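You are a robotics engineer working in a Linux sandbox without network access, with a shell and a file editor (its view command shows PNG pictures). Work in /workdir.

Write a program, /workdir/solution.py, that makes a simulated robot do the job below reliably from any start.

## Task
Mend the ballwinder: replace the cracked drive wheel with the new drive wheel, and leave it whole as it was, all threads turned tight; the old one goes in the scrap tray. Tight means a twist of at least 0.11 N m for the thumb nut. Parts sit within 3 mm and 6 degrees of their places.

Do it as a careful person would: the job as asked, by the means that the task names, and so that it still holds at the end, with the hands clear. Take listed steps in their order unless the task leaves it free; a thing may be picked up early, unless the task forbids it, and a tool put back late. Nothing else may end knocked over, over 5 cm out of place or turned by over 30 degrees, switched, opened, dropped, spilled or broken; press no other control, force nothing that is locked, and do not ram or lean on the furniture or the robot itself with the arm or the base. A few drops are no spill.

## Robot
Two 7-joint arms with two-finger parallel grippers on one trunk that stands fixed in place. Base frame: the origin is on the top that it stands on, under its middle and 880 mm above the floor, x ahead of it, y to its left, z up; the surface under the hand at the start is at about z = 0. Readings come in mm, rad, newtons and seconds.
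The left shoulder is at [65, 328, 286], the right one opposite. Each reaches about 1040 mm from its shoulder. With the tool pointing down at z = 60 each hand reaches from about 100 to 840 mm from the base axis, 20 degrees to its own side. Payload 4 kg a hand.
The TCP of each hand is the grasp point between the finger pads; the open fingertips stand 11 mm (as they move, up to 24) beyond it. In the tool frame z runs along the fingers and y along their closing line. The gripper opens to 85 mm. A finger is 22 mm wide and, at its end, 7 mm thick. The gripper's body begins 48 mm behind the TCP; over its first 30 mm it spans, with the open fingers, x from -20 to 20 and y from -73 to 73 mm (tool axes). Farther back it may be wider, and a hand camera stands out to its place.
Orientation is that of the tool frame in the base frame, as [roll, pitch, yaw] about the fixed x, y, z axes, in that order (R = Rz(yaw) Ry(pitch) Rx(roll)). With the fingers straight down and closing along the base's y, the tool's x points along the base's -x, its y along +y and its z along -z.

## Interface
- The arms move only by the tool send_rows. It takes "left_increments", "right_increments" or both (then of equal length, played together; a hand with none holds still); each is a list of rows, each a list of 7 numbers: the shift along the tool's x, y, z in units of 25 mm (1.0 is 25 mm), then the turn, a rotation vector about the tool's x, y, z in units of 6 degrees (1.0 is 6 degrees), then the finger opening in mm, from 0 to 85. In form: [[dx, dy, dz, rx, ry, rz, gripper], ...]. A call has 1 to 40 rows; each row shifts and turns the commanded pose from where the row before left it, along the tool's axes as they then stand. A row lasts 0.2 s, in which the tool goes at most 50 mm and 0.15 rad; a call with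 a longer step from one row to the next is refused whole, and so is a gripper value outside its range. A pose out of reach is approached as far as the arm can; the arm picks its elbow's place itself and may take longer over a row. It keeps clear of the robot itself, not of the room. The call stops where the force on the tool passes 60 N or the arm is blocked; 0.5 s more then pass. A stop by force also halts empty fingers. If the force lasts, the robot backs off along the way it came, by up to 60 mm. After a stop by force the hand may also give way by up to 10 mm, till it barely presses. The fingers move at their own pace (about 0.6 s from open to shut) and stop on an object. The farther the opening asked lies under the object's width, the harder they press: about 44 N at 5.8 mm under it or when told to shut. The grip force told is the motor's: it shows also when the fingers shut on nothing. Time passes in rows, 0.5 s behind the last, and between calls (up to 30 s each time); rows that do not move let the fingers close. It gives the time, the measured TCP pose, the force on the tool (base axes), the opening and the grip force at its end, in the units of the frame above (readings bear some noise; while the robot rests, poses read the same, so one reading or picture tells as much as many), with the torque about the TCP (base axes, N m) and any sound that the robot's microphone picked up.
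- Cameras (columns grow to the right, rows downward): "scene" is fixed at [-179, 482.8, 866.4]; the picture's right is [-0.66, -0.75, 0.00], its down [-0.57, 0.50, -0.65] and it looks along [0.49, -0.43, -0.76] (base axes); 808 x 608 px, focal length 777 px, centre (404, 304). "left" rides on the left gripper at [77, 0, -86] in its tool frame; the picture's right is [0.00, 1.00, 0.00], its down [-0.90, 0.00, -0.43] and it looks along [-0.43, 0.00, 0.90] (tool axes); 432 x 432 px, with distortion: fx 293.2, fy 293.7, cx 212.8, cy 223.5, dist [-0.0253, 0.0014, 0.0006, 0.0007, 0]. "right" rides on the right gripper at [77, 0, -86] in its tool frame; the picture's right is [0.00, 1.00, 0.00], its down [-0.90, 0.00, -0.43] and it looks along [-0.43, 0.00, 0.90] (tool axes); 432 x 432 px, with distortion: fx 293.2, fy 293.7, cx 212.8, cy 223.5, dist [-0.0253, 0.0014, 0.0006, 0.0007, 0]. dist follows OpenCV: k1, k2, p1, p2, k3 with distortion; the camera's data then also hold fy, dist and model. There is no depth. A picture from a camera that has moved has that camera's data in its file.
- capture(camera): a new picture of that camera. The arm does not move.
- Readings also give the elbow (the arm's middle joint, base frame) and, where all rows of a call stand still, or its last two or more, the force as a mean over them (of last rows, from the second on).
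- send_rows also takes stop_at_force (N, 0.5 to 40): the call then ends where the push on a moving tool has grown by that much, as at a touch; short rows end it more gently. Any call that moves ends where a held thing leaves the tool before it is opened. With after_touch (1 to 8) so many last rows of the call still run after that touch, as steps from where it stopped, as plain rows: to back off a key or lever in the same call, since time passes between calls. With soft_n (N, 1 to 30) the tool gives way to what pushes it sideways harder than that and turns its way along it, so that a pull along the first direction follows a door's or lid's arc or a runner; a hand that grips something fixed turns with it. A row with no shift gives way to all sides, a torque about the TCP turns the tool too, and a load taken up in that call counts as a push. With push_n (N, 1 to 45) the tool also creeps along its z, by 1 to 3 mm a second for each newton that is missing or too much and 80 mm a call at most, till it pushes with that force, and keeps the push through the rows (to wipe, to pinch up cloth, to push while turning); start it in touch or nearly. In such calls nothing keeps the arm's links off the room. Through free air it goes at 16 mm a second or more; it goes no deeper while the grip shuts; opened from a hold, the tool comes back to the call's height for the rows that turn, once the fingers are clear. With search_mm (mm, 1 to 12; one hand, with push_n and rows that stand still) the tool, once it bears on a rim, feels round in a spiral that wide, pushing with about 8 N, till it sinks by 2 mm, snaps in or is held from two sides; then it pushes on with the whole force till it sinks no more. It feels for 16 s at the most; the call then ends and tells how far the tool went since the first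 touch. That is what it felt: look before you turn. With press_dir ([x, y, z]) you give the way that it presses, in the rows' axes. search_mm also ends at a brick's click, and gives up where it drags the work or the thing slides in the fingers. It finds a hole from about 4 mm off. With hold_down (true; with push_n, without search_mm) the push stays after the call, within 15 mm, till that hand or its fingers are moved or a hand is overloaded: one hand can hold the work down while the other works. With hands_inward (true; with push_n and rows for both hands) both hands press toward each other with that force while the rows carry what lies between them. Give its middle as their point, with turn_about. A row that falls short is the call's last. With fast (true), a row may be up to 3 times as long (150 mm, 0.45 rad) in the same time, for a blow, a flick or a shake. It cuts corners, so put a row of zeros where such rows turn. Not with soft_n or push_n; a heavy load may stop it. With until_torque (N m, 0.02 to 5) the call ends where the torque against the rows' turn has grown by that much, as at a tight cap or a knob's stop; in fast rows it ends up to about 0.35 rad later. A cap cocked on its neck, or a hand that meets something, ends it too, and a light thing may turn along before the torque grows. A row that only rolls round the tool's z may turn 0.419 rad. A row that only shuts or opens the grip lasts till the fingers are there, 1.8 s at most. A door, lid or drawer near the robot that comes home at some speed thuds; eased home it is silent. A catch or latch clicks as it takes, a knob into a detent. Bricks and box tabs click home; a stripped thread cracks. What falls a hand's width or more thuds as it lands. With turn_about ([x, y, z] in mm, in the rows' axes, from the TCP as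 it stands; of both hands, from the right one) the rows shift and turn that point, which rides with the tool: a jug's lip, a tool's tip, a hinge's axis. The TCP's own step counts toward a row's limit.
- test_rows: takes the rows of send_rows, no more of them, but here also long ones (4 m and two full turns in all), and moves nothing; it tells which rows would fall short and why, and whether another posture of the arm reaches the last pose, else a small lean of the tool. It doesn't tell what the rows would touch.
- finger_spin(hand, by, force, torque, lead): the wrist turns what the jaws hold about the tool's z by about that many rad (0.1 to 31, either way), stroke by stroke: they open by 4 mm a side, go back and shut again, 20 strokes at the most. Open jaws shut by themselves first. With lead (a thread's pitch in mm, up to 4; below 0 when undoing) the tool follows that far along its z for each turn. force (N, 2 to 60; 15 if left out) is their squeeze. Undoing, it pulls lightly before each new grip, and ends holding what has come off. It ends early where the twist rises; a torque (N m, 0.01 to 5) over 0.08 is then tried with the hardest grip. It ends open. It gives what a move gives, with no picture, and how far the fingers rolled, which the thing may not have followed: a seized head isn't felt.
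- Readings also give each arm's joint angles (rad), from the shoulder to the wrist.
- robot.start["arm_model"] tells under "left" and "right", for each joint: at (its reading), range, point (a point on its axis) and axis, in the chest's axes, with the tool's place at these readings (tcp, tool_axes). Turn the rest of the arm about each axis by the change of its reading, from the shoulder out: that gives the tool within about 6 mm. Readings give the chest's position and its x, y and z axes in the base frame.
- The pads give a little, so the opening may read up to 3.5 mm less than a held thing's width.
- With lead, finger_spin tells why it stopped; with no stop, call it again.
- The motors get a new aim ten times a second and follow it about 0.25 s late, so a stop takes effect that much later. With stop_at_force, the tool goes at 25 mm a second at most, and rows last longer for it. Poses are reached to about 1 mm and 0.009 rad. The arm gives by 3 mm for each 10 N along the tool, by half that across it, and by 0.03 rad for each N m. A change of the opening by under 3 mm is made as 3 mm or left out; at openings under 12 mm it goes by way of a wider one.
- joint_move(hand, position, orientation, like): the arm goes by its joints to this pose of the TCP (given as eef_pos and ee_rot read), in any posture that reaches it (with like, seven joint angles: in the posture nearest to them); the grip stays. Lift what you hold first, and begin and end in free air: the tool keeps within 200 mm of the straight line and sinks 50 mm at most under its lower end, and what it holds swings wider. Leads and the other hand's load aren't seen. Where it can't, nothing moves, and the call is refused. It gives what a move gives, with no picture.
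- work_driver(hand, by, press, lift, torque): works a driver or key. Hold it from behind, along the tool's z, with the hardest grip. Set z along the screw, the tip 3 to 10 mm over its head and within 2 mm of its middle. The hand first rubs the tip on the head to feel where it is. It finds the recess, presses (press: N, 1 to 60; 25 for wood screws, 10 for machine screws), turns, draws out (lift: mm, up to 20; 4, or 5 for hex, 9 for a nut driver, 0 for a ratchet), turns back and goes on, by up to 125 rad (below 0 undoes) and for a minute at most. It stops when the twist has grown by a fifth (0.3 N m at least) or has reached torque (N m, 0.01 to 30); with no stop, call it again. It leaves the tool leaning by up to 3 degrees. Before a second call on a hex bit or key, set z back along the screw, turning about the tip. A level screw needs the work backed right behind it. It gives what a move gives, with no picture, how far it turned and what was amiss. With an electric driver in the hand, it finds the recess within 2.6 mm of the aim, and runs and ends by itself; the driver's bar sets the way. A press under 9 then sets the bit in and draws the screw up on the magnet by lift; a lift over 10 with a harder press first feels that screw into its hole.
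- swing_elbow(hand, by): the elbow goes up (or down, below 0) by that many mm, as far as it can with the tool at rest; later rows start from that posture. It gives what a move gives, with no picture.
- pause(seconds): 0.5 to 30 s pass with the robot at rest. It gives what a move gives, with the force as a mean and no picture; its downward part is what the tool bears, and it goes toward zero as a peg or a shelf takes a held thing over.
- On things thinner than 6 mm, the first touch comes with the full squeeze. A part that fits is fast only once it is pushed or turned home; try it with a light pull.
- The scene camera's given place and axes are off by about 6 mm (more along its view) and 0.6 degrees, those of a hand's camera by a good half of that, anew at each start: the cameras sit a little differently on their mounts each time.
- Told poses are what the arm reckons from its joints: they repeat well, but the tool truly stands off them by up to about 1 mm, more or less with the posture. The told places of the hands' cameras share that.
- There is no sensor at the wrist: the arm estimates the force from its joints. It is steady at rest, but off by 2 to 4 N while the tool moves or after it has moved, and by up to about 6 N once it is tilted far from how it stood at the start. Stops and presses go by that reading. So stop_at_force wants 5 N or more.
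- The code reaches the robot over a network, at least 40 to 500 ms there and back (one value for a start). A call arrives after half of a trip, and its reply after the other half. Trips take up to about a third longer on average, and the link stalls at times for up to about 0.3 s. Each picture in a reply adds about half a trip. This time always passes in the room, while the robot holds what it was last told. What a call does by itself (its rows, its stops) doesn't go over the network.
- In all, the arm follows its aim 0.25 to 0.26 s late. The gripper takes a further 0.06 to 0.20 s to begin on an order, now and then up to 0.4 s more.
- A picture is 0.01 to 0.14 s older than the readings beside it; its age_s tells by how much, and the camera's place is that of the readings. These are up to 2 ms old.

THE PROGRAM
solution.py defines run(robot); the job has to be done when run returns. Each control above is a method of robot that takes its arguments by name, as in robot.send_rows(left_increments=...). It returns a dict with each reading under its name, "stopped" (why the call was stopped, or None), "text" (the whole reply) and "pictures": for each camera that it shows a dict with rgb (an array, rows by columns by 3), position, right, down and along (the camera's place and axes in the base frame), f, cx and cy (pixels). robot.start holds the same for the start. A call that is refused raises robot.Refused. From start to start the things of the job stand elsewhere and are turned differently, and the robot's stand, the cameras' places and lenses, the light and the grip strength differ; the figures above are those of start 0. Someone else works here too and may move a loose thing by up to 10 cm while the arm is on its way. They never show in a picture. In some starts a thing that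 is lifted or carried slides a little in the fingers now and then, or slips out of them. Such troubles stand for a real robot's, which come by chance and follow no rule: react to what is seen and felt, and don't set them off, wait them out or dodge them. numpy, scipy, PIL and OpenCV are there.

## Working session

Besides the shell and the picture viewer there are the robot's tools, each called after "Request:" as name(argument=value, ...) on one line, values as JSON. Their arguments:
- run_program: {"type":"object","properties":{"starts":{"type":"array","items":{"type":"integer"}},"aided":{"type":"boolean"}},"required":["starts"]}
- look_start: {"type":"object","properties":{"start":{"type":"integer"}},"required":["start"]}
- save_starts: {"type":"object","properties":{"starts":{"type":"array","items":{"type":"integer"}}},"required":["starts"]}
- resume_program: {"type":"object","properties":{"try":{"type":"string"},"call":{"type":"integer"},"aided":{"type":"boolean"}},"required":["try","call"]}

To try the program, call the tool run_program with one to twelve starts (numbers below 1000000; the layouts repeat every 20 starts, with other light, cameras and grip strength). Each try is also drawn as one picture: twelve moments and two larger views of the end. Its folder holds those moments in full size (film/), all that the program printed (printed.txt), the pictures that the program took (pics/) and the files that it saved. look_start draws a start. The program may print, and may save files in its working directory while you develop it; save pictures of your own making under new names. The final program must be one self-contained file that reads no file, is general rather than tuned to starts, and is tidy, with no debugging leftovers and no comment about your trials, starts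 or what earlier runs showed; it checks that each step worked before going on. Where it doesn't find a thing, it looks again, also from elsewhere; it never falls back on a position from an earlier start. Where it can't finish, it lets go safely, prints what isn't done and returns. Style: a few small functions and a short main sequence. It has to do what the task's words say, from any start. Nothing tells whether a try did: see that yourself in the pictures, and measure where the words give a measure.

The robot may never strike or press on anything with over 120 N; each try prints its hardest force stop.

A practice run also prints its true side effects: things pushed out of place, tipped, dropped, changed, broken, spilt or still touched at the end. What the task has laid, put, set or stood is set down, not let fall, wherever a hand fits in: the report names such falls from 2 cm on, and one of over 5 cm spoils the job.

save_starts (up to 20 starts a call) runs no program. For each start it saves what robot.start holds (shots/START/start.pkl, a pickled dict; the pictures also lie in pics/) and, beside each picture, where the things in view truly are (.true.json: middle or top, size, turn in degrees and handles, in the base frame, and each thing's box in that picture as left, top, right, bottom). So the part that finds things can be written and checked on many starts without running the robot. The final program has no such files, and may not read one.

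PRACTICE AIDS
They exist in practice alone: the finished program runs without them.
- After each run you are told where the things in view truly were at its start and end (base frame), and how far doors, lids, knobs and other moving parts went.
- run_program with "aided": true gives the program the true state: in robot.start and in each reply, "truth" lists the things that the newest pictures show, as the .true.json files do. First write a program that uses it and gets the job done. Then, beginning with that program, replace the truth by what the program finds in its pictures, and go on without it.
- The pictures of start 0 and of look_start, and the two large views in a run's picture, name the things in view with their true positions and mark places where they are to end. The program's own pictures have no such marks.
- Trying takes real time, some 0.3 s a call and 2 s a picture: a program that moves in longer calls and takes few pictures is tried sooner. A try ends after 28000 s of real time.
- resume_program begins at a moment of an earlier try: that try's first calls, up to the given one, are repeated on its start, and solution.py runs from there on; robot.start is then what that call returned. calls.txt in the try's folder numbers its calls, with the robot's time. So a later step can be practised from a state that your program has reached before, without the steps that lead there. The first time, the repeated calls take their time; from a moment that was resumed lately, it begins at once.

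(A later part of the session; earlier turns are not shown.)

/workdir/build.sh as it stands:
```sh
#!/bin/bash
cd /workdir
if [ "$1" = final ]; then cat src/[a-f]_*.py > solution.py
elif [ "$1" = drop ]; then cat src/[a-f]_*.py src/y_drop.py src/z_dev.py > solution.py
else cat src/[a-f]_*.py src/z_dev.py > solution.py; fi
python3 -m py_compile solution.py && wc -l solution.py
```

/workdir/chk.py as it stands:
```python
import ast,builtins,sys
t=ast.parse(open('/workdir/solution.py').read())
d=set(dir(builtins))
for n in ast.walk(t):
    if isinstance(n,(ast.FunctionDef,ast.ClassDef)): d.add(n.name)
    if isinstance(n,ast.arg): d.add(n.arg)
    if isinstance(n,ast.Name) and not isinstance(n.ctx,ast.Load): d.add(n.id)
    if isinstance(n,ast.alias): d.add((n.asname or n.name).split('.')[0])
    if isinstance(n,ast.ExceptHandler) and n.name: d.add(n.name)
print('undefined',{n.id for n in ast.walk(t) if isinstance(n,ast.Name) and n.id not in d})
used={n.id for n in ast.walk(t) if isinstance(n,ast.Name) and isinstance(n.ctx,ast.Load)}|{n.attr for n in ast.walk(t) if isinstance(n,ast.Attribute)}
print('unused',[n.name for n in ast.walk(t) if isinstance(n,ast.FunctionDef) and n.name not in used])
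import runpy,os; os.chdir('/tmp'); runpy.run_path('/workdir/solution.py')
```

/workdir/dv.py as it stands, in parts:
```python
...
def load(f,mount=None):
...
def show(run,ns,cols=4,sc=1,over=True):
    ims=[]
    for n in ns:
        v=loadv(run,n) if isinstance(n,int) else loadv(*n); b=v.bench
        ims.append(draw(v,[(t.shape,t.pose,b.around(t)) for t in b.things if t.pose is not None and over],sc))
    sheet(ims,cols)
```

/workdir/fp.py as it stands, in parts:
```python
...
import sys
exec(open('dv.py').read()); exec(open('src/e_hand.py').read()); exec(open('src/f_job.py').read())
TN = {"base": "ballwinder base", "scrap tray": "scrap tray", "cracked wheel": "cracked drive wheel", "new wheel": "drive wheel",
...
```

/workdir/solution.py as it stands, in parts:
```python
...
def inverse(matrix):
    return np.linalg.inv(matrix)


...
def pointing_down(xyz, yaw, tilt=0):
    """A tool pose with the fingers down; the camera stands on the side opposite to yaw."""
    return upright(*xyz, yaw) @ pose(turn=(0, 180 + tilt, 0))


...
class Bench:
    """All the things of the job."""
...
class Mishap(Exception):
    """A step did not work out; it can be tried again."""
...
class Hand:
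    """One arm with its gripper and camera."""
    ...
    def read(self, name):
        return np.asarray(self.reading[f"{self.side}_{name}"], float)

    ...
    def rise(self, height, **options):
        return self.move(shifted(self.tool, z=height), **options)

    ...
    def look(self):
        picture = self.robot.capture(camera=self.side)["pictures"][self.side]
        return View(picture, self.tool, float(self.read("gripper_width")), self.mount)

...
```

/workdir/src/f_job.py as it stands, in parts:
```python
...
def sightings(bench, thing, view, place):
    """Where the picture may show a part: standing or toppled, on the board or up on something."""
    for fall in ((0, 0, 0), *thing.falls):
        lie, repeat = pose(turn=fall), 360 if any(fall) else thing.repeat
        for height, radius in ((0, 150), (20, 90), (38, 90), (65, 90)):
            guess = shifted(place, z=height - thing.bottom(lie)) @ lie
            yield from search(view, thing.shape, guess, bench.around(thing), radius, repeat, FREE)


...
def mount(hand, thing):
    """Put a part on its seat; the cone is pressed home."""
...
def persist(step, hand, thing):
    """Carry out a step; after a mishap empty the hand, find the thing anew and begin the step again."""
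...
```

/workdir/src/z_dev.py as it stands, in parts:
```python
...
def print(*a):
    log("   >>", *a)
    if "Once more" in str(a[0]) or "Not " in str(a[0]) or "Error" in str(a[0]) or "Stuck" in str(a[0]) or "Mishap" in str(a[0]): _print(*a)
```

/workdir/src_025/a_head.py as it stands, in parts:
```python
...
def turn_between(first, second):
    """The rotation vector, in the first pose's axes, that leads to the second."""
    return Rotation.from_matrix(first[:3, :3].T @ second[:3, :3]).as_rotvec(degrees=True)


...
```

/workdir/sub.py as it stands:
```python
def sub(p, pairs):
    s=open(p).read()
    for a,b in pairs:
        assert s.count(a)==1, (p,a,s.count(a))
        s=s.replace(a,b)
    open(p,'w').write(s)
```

```bash
cd /workdir && python3 - <<'E'
from sub import sub
sub('src/f_job.py',[('((0, 150), (20, 90), (38, 90), (65, 90))','((0, 150), (28, 90), (62, 90))')])
E
cat > res.py <<'E'
# usage: res.py RUN VIEW "steps expression"   -> solution.py that goes on from that picture with the state it had
import sys,pickle,glob,numpy as np
run,n,steps=sys.argv[1],int(sys.argv[2]),sys.argv[3]
d=pickle.load(open('runs/%s/v%03d.pkl'%(run,n),'rb')); d0=pickle.load(open('runs/%s/v005.pkl'%run,'rb'))
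src=''.join(open(f).read() for f in sorted(glob.glob('src/[a-f]_*.py'))+['src/z_dev.py'])
src+='''
POSES=%r; FIRST=%r; MOUNT=%r
def _run(robot):
    pics = {}
    for side in ("left", "right"): pics[side] = robot.capture(camera=side)["pictures"][side]
    robot.start = dict(robot.pause(seconds=0.5), pictures=pics)
    bench = Bench()
    left = Hand(robot, bench, "left", pointing_down((340, 450, 330), 70, 20), [-0.4, 0.2, 0, 1.6, 0, 1.3, 2.2])
    right = Hand(robot, bench, "right", pointing_down((280, 0, 340), -90, 25), [1.0, 0.3, 0, 1.5, 0, 1.3, 0.6])
    right.mount.correction[:] = MOUNT
    for t in bench.things: t.pose = None if POSES[t.name] is None else np.array(POSES[t.name])
    bench.board = np.array(FIRST["base"]); bench.crank.seat = inverse(bench.board) @ np.array(FIRST["crank"])
    steps = %s
    first = [True]
    def wrapped_step(hand, thing):
        if first.pop() if first else False: raise Mishap("resumed")
        return steps[0][0](hand, thing)
    persist(wrapped_step, *steps[0][1:])
    for step in steps[1:]: persist(*step)
    right.rise(100); right.look(); print("Not stuck")
'''%({k:None if v is None else v.tolist() for k,v in d['poses'].items()},{k:d0['poses'][k].tolist() for k in ('base','crank')},d['mount'].tolist(),steps)
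open('solution.py','w').write(src); print(d['time'],d['load'])
E
python3 res.py 026_start120 7 "[(take_off, right, bench.nut)]"; python3 -m py_compile solution.py; awk '$0 ~ /16[4-9]\./' runs/026_start120/calls.txt | cut -c1-150 | head; grep -n "DROP ('crank" -A4 runs/026_start121/log.txt | cut -c1-100; grep -E " 6(5[5-9]|6[0-1])\." runs/026_start121/calls.txt | cut -c1-120
```

```text
165.6 thumb nut
58 165.6 s send_rows
59 165.8 s capture
60 167.0 s send_rows
61 168.3 s send_rows
91:   >> DROP ('crank', 1) [213.4 109.9 149.9]
92-   >> Once more: the crank slipped out of the fingers.
93-   !! crank believed [213.7 110.1 149.8] tool [201.7  88.9 176.8] w 0.0 true ([264.0, 47.0, 22.0]
94-  658 v082 empty_hand
95-  670 v085 measure_again >> base err[-0.1 -0.   0.5] yaw+0.2 crank err[-58.7  48.6 152.8] yaw-0.4
307 655.0 s send_rows
308 655.4 s capture
309 656.9 s send_rows
310 658.2 s send_rows
```

Request:
resume_program(try="026_start120", call=59, aided=true)

```text
start 120: the program ran to its end; ended at 482 s after 125 calls; force stops 0; side effects: none; picture: runs/027_start120/film.png
truly, at the start (base frame, mm): drive wheel middle [307.0, 340.0, 25.0], turned -8.0 degrees; winder bridge middle [254.0, 118.0, 69.0], turned -90.0 degrees; winder crank middle [246.0, 64.0, 99.0], turned -120.0 degrees; winder cone middle [254.0, 157.0, 119.0], turned -90.0 degrees; thumb nut middle [254.0, 80.0, 99.0], turned -90.0 degrees; cracked drive wheel middle [254.0, 80.0, 51.0], turned -90.0 degrees; scrap tray top [360.0, -205.0, 16.0], turned -90.0 degrees; leaflet middle [580.0, -28.0, 133.0], turned -90.0 degrees; paste dauber middle [500.0, 370.0, 30.0], turned 90.0 degrees; paste pot middle [510.0, 450.0, 15.0], turned -90.0 degrees; ballwinder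 base middle [254.0, 115.0, 71.0], turned -90.0 degrees; winder repair board middle [320.0, 115.0, 6.0], turned -90.0 degrees; scrap tray middle [360.0, -205.0, 25.0], turned -90.0 degrees; pattern weight middle [620.0, 520.0, 23.0], turned 90.0 degrees; card embosser crank middle [790.0, 338.0, 115.0], turned to 0.0 degrees (shut 0.0, open 360.0); pattern weight middle [620.0, 600.0, 23.0], turned 90.0 degrees
truly, at the end (base frame, mm): drive wheel middle [307.0, 340.0, 25.0], turned -8.0 degrees; winder bridge middle [254.0, 118.0, 69.0], turned -90.0 degrees; winder crank middle [245.0, 63.0, 99.0], turned -120.0 degrees; winder cone middle [254.0, 157.0, 119.0], turned -90.0 degrees; thumb nut middle [400.0, -4.0, 24.0], turned 143.0 degrees; cracked drive wheel middle [254.0, 80.0, 51.0], turned -90.0 degrees; scrap tray top [360.0, -205.0, 16.0], turned -90.0 degrees; leaflet middle [583.0, -29.0, 133.0], turned -90.0 degrees; winder repair board middle [320.0, 115.0, 6.0], turned -90.0 degrees; ballwinder base middle [254.0, 115.0, 71.0], turned -90.0 degrees; scrap tray middle [360.0, -205.0, 25.0], turned -90.0 degrees; paste dauber middle [500.0, 370.0, 30.0], turned 90.0 degrees; paste pot middle [510.0, 450.0, 15.0], turned -90.0 degrees; yellow t-shirt middle [589.0, -338.0, 38.0], its own corners (two of the hem, then the upper outer ends) [[507.0, -346.0, 6.0], [573.0, -333.0, 6.0], [637.0, -436.0, 6.0], [531.0, -270.0, 6.0]], the middle of its top edge [669.0, -359.0, 6.0], 19% lying open; pattern weight middle [620.0, 520.0, 23.0], turned 90.0 degrees; sewing basket middle [580.0, -352.0, 45.0], turned -90.0 degrees
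truly, parts that move: card embosser crank turns from 0 (shut) to 360 (open) degrees: 0 at the start, 0 to 0 on the way, 0 at the end; card embosser pressure lever turns from -40 (shut) to 10 (open) degrees: -40 at the start, -40 to -40 on the way, -40 at the end; card embosser roller yoke slides from 0 (shut) to 4 (open) mm: 0 at the start, 0 to 0 on the way, 0 at the end; card embosser roller turns from 0 (shut) to 360 (open) degrees: 0 at the start, 0 to 0 on the way, 0 at the end; card embosser lower roller turns from 0 (shut) to 360 (open) degrees: 0 at the start, 0 to 0 on the way, 0 at the end
Once more: resumed.
Once more: the thumb nut is not between the fingers.
Once more: the thumb nut is not seen where it was let go.
Once more: the thumb nut had toppled.
Not stuck
```

```bash
cd /workdir; grep -v -E "likeness|empty_hand" runs/027_start120/log.txt | cut -c1-190 | head -50; python3 res.py 026_start121 82 "[(mount, right, bench.crank)]"; python3 -m py_compile solution.py
```

```text
   >> Once more: resumed.
   !! thumb nut believed [400.2  -3.  115.8] tool [400.2  -2.6 150.7] w 0.0 true ([476.0, -5.0, 21.0], 66.0, 29, [1.0, 40.0])
  180 v004 measure_again >> base err[-0.1 -0.2  0.5] yaw+0.6 crank err[0.8 1.3 0. ] yaw-0.4 TILT5
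  221 v007 find_part >> found thumb nut [477.7  -5.6   5.7] tilt 0 err[ 1.7 -0.6 -3.8] TILT29
  227 v008 glimpse thumb nut 0.53 err[ 1.3 -0.6 -3.8] TILT29
  234 v009 glimpse thumb nut 0.39 err[ 0.3 -0.6 -2.8] TILT32
   >> Once more: the thumb nut is not between the fingers.
   !! thumb nut believed [477.3  -5.6   5.7] tool [477.9  -6.1  40.4] w 42.5 true ([477.0, -5.0, 20.0], 67.0, 32, [1.0, 40.0])
  246 v013 measure_again >> base err[-0.1 -0.2  0.5] yaw+0.6 crank err[0.8 2.3 0. ] yaw-0.3 TILT5
  288 v016 find_part >> found thumb nut [478.2  -6.1   4.7] tilt 0 err[ 1.2 -1.1 -3.8] TILT32
  294 v017 glimpse thumb nut 0.53 err[ 0.8 -1.3 -3.8] TILT32
  299 v018 glimpse thumb nut 0.48 err[ 0.1 -1.4 -3.8] TILT32
  300 v019 take_hold thumb nut err[ 0.   0.4 -3.8] TILT36 w 28.3 33.7
  305 v020 follow_slide
  311 v021 glimpse thumb nut 0.17 err[ 1.1  6.3 -0.5] TILT62
   >> Once more: the thumb nut is not seen where it was let go.
   !! thumb nut believed [400.1  -1.7  12. ] tool [399.4  -4.2 100.7] w 42.5 true ([399.0, -8.0, 24.0], -18.0, 62, [2.0, 45.0])
  324 v025 measure_again >> base err[-0.1 -0.2  0.5] yaw+0.6 crank err[0.8 2.3 0. ] yaw-0.2 TILT5
  366 v028 find_part >> found thumb nut [400.    3.2  20.4] tilt 66 err[-0.2  0.8  1.2] TILT62
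  377 v029 glimpse thumb nut 0.84 err[2.1 0.4 1.2] TILT62
  383 v030 glimpse thumb nut 0.74 err[ 1.2 -0.1  1.2] TILT62
  385 v031 take_hold thumb nut err[-0.8 -0.1  1.2] TILT63 w 28.1 33.8
   >> let go thumb nut tilt 1 [ 0.5  0.8 -0.5  1.8 -0.1  0.   0.7] [ 330.2 -172.   567. ]
   >> Once more: the thumb nut had toppled.
   !! thumb nut believed [401.4 211.9  16. ] tool [281.1  -0.5 338.9] w 42.5 true ([400.0, 215.0, 24.0], 143.0, 0, [12.0, 35.0])
  414 v035 measure_again >> base err[-0.1 -0.2  0.5] yaw+0.6 crank err[0.9 2.2 0. ] yaw+0.2 TILT5
  456 v038 find_part >> found thumb nut [399.3 214.8  14.5] tilt 0 err[-0.7 -0.2  2. ]
  462 v039 glimpse thumb nut 0.97 err[-0.7  1.2  2. ]
  468 v040 glimpse thumb nut 0.98 err[-0.8  1.7  2. ]
  470 v041 take_hold thumb nut err[0.3 1.5 2. ] w 27.6 34.0
  474 v042 follow_slide
  480 v043 glimpse thumb nut 1.00 err[-1.3  0.1 -0.5]
   >> Not stuck
END drive wheel [307.0, 340.0, 25.0] -8.0 0 [12.0, 38.0]
END winder bridge [254.0, 118.0, 69.0] -90.0 0 [64.0, 74.0]
END winder crank [245.0, 63.0, 99.0] -120.0 5 [72.0, 127.0]
END winder cone [254.0, 157.0, 119.0] -90.0 0 [74.0, 164.0]
END thumb nut [400.0, -4.0, 24.0] 143.0 0 [12.0, 35.0]
END cracked drive wheel [254.0, 80.0, 51.0] -90.0 0 [38.0, 64.0]
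END ballwinder base [254.0, 115.0, 71.0] -90.0 0 [12.0, 131.0]
END scrap tray [360.0, -205.0, 25.0] -90.0 0 [12.0, 38.0]
655.0 crank
```

Request:
resume_program(try="026_start121", call=308, aided=true)

```text
start 121: the program ran to its end; ended at 974 s after 117 calls; force stops 0; side effects: none; picture: runs/028_start121/film.png
truly, at the start (base frame, mm): drive wheel middle [266.0, 378.0, 25.0], turned 161.0 degrees; winder bridge middle [204.0, 168.0, 69.0], turned -90.0 degrees; winder crank middle [196.0, 114.0, 99.0], turned -120.0 degrees; winder cone middle [204.0, 207.0, 119.0], turned -90.0 degrees; thumb nut middle [204.0, 130.0, 99.0], turned -90.0 degrees; cracked drive wheel middle [204.0, 130.0, 51.0], turned -90.0 degrees; scrap tray top [310.0, -155.0, 16.0], turned -90.0 degrees; leaflet middle [536.0, 30.0, 133.0], turned -88.0 degrees; winder repair board middle [270.0, 165.0, 6.0], turned -90.0 degrees; ballwinder base middle [204.0, 165.0, 71.0], turned -90.0 degrees; paste pot middle [460.0, 500.0, 15.0], turned -90.0 degrees; scrap tray middle [310.0, -155.0, 25.0], turned -90.0 degrees; paste dauber middle [450.0, 420.0, 30.0], turned 90.0 degrees; pattern weight middle [570.0, 570.0, 23.0], turned 90.0 degrees; pattern weight middle [570.0, 650.0, 23.0], turned 90.0 degrees; pattern weight middle [570.0, 730.0, 23.0], turned 90.0 degrees
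truly, at the end (base frame, mm): drive wheel middle [204.0, 130.0, 51.0], turned 94.0 degrees; winder bridge middle [204.0, 168.0, 69.0], turned -90.0 degrees; winder crank middle [196.0, 114.0, 99.0], turned -117.0 degrees; winder cone middle [204.0, 207.0, 119.0], turned -10.0 degrees; thumb nut middle [349.0, 47.0, 24.0], turned 45.0 degrees; cracked drive wheel middle [311.0, -156.0, 29.0], turned -128.0 degrees; scrap tray top [310.0, -155.0, 16.0], turned -90.0 degrees; ballwinder base middle [204.0, 165.0, 71.0], turned -90.0 degrees; winder repair board middle [270.0, 165.0, 6.0], turned -90.0 degrees; paste dauber middle [450.0, 420.0, 30.0], turned 90.0 degrees; paste pot middle [460.0, 500.0, 15.0], turned -90.0 degrees; scrap tray middle [310.0, -155.0, 25.0], turned -90.0 degrees; leaflet middle [536.0, 30.0, 133.0], turned -88.0 degrees; pattern weight middle [570.0, 570.0, 23.0], turned 90.0 degrees; pattern weight middle [570.0, 650.0, 23.0], turned 90.0 degrees
truly, parts that move: card embosser roller turns from 0 (shut) to 360 (open) degrees: 0 at the start, 0 to 0 on the way, 0 at the end; card embosser lower roller turns from 0 (shut) to 360 (open) degrees: 0 at the start, 0 to 0 on the way, 0 at the end; card embosser crank turns from 0 (shut) to 360 (open) degrees: 0 at the start, 0 to 0 on the way, 0 at the end; card embosser pressure lever turns from -40 (shut) to 10 (open) degrees: -40 at the start, -40 to -40 on the way, -40 at the end
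Once more: resumed.
Once more: the winder had been moved.
Once more: the crank had toppled.
Once more: the crank had toppled.
Not stuck
```

```bash
cd /workdir; grep -v -E "likeness|empty_hand" runs/028_start121/log.txt | cut -c1-190 | head -50; python3 - <<'E'
from dv import *
show('028_start121',[2,3,4,5])
E
```

```text
   >> Once more: resumed.
   !! crank believed [213.7 110.1 149.8] tool [201.7  88.9 176.8] w 0.0 true ([264.0, 47.0, 22.0], -119.0, 91, [7.0, 36.0])
  676 v005 find base err[-2.5 -0.4  0.5] yaw+0.3
   >> Once more: the winder had been moved.
   !! crank believed [213.7 110.1 149.8] tool [204.4 130.2 290.4] w 84.8 true ([264.0, 47.0, 22.0], -119.0, 91, [7.0, 36.0])
  695 v009 measure_again >> base err[-1.2  1.2  0.5] yaw+0.2 crank err[-58.7  48.6 152.8] yaw-0.4 TILT91
  737 v012 find_part >> found crank [292.   49.4  26.4] tilt 94 err[-1.7  0.   0.6] yaw+0.2 TILT91
  741 v013 glimpse crank 0.89 err[-1.6 -1.4  0.6] yaw+1.0 TILT91
  749 v014 glimpse crank 0.59 err[-1.2 -0.7  0.6] yaw+1.3 TILT91
  752 v015 take_hold crank err[-0.2  0.3  0.6] yaw+1.3 TILT92 w 58.8 31.5
   >> let go crank tilt 94 [ 1.3  1.1  0.6  1.  -0.5  1.2 -2.2] [154.9  26.  489.2]
  770     send ['right hand out of reach, approached as far as the arm can: row 4 (row 4: joint 4, 6 at its end (1 is at the shoulder); short by 27.0 mm and 0.0 rad)'] None None
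   >> Once more: the crank had toppled.
   !! crank believed [331.4 250.8  27.5] tool [279.7  -0.4 339.6] w 71.1 true ([352.0, 230.0, 22.0], 9.0, 91, [7.0, 36.0])
  796 v019 measure_again >> base err[-1.2  1.2  0.5] yaw+0.2 crank err[ 0.1 -0.7  1.5] yaw+1.4 TILT91
  838 v022 find_part >> found crank [330.1 252.4  28.6] tilt 88 err[-1.6  0.3  4.1] yaw-0.2 TILT91
  848 v023 glimpse crank 0.60 err[ 2.  -0.9  4.1] yaw-0.8 TILT91
  856 v024 glimpse crank 0.65 err[ 2.  -2.8  4.1] yaw-0.6 TILT91
  858 v025 take_hold crank err[ 1.  -2.8  4.1] yaw-2.6 TILT90 w 15.7 31.7
   >> let go crank tilt 13 [ 0.7  0.8 -0.5  1.9  0.2 -0.2  0.4] [ 307.9 -141.1  567.8]
   >> Once more: the crank had toppled.
   !! crank believed [384.3 245.5  19.9] tool [280.6   0.6 339.9] w 30.0 true ([369.0, 250.0, 37.0], 169.0, 0, [12.0, 62.0])
  891 v029 measure_again >> base err[-1.2  1.2  0.5] yaw+0.2 crank err[0.4 7.2 6.3] yaw-9.9
  935 v032 find_part >> found crank [384.  247.3  12. ] tilt 0 err[-1.6  0.4  0. ] yaw+0.4
  944 v033 glimpse crank 1.00 err[-0.5  1.7 -0. ] yaw-0.3
  950 v034 glimpse crank 0.84 err[-0.4  1.5  0. ] yaw-0.3
  952 v035 take_hold crank err[-0.2  0.2  0. ] yaw-2.3 w 20.4 31.7
  958 v036 follow_slide
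  969     send [] stopped in row 5 (right hand): it sank and bears again, or is held from two sides [203.4 129.4  74.1]
  969 v036 lower_onto_seat base err[-1.2  1.2  0.5] yaw+0.2 end [ 0.5 -1.8  0.1] [ 1.2 -0.2  1.2]
  972 v037 glimpse crank 0.80 err[-2.   0.9  0. ] yaw+1.2
   >> Not stuck
END drive wheel [204.0, 130.0, 51.0] 94.0 0 [38.0, 64.0]
END winder bridge [204.0, 168.0, 69.0] -90.0 0 [64.0, 74.0]
END winder crank [196.0, 114.0, 99.0] -117.0 1 [73.0, 125.0]
END winder cone [204.0, 207.0, 119.0] -10.0 0 [74.0, 164.0]
END thumb nut [349.0, 47.0, 24.0] 45.0 0 [12.0, 35.0]
END cracked drive wheel [311.0, -156.0, 29.0] -128.0 0 [16.0, 42.0]
END ballwinder base [204.0, 165.0, 71.0] -90.0 0 [12.0, 131.0]
END scrap tray [310.0, -155.0, 25.0] -90.0 0 [12.0, 38.0]
```

View /workdir/my/m1.png

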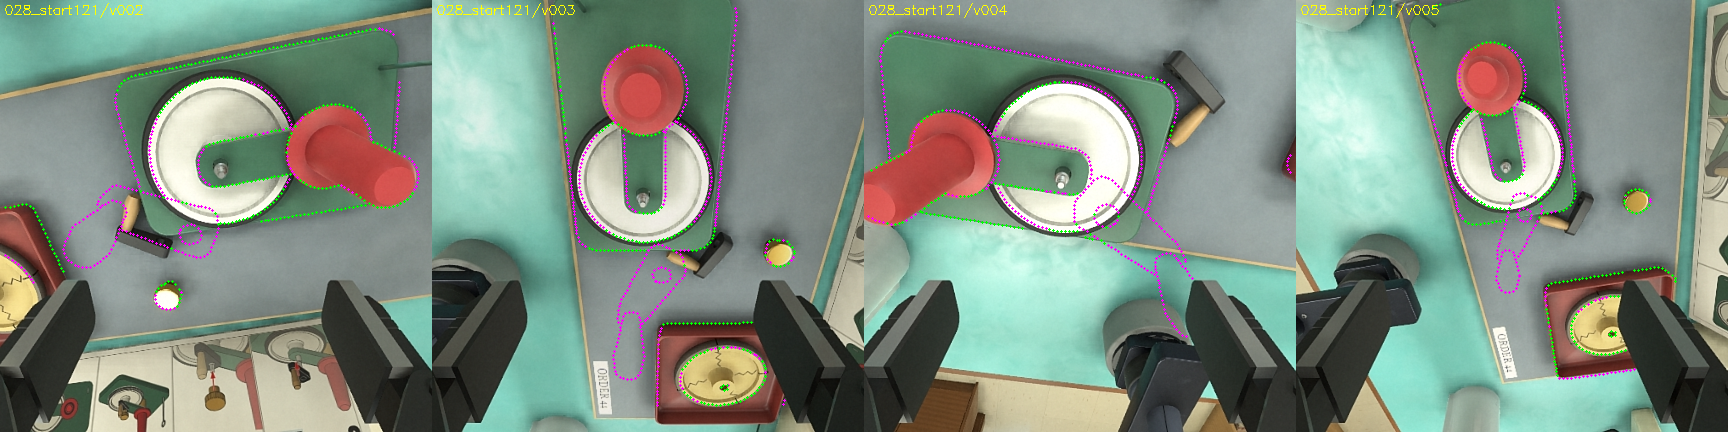

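```bash
cd /workdir && python3 - <<'E'
import pickle,numpy as np
from dv import *
a=pickle.load(open('runs/026_start121/v085.pkl','rb')); b=pickle.load(open('runs/028_start121/v004.pkl','rb'))
print((a['told']-b['told'])[:3,3], turn_between(a['told'],b['told']), a['mount']-b['mount'])
E
./build.sh final; awk 'length>118{print FILENAME": "FNR": "length}' src/[a-f]*.py; python3 chk.py; sed -n '/^# -* handling/,/^def take_hold/p' src/f_job.py
```

```text
[ 0.46  1.72 -0.33] [-0.02 -0.04  0.  ] [0. 0. 0. 0. 0. 0.]
1202 solution.py
undefined set()
unused ['run', '__init__', '__init__', '__init__', '__init__', '__init__']
# ---------------------------------------------------------------- handling the parts

Grip = namedtuple("Grip", "tool width")
PLAY = 14  # how much wider than a thing the fingers open round it


def grips_from_above(hand, thing, destination):
    """Grips for a standing part, the handiest first. A wheel near the shoulder is taken leaning away."""

    def grip(yaw, tilt):
        pinch = np.add(thing.pinch, (0, 0, 11 * np.sin(np.radians(abs(tilt)))))
        fingertips = thing.pose @ pointing_down(pinch, yaw - yaw_of(thing.pose), tilt)
        return Grip(fingertips @ pose((0, 0, -FINGERTIP)), thing.width)

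    yaws, tilts = easy_yaw(hand) + np.array(sorted(range(-100, 101, 10), key=abs)), (0, 20, -20)
    if thing.repeat:
        yaws = yaw_of(thing.pose) + np.arange(0, 360, thing.repeat)
        yaws = sorted(yaws, key=lambda yaw: abs(wrapped(yaw - easy_yaw(hand))))[:1]
    elif is_wheel(hand, thing):
        nearest = min(hand.bearing(thing.pose)[1], hand.bearing(destination)[1])
        yaws = hand.bearing(thing.pose)[0] + hand.sign * np.array([45, 25, 65])
        tilts = [np.clip((275 - nearest) / 4, 0, 28)]
    return [grip(yaw, tilt) for tilt in tilts for yaw in yaws]


def grips_from_the_side(hand, thing):
    """Grips for a toppled part. The first leans toward its top, so that it can be stood up."""

    def grip(place, turn, width, flip, tilt):
        x, y, z = apply(thing.pose, place)
        pinch = x, y, max(z - 8, thing.bottom(thing.pose) + 4.5)
        fingertips = pointing_down(pinch, thing.heading + turn + flip, tilt)
        return Grip(fingertips @ pose((tilt / 5, 0, -FINGERTIP)), width)

    plain = [grip(*neck, flip, tilt) for tilt in (0, 25) for neck in thing.necks for flip in (180, 0)]
    return [one for one in [grip(*thing.necks[0], 180, -30)] + plain if hand.manages(one.tool)] or plain


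def best_grip(hand, thing, destination):
    """The first grip that has room and has not been blocked before, or else the one nearest to that."""
    grips = grips_from_the_side(hand, thing) if thing.toppled else grips_from_above(hand, thing, destination)
    points = np.array([apply(tool, hand_points(width + PLAY)) for tool, width in grips])
    overlaps = np.maximum(hand.bench.overlap(points, 4, thing), hand.bench.trespass(points))
    failures = [sum(apart(tool, other) < 12 and np.linalg.norm(turn_between(tool, other)) < 18
                    for other in hand.blocked) for tool, _ in grips]
    return grips[int(np.argmin(np.maximum(overlaps, 0) + 15 * np.array(failures)))]


def reach_for(hand, thing, destination):
    """Bring the open fingers round the thing, going by fresh pictures of it."""
    grasp, hand.span = best_grip(hand, thing, destination)
    expected, hand.opening = thing.pose, hand.span + PLAY
    hand.travel(shifted(grasp, z=thing.clearance))
    if not glimpse(hand, thing, hand.look()):
        raise Mishap(f"the {thing.name} was not where it had been")
    aimed, grasp = thing.pose, thing.pose @ inverse(expected) @ grasp
    hand.move(shifted(grasp, z=hand.tool[2, 3] - grasp[2, 3]))
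    if hand.move(grasp, stride=10, stop_at_force=9):
        hand.blocked.append(grasp)
        raise Mishap(f"the fingers met something on their way down to the {thing.name}")
    hand.settle(grasp)
    if not glimpse(hand, thing, hand.look()) or apart(aimed, thing.pose) > 3:
        raise Mishap(f"the {thing.name} is not between the fingers")


def take_hold(hand, thing):
```

```bash
cd /workdir && rm -rf src_029 && cp -r src src_029 && ./build.sh final && cp solution.py locked_029.py
```

```text
1202 solution.py
```

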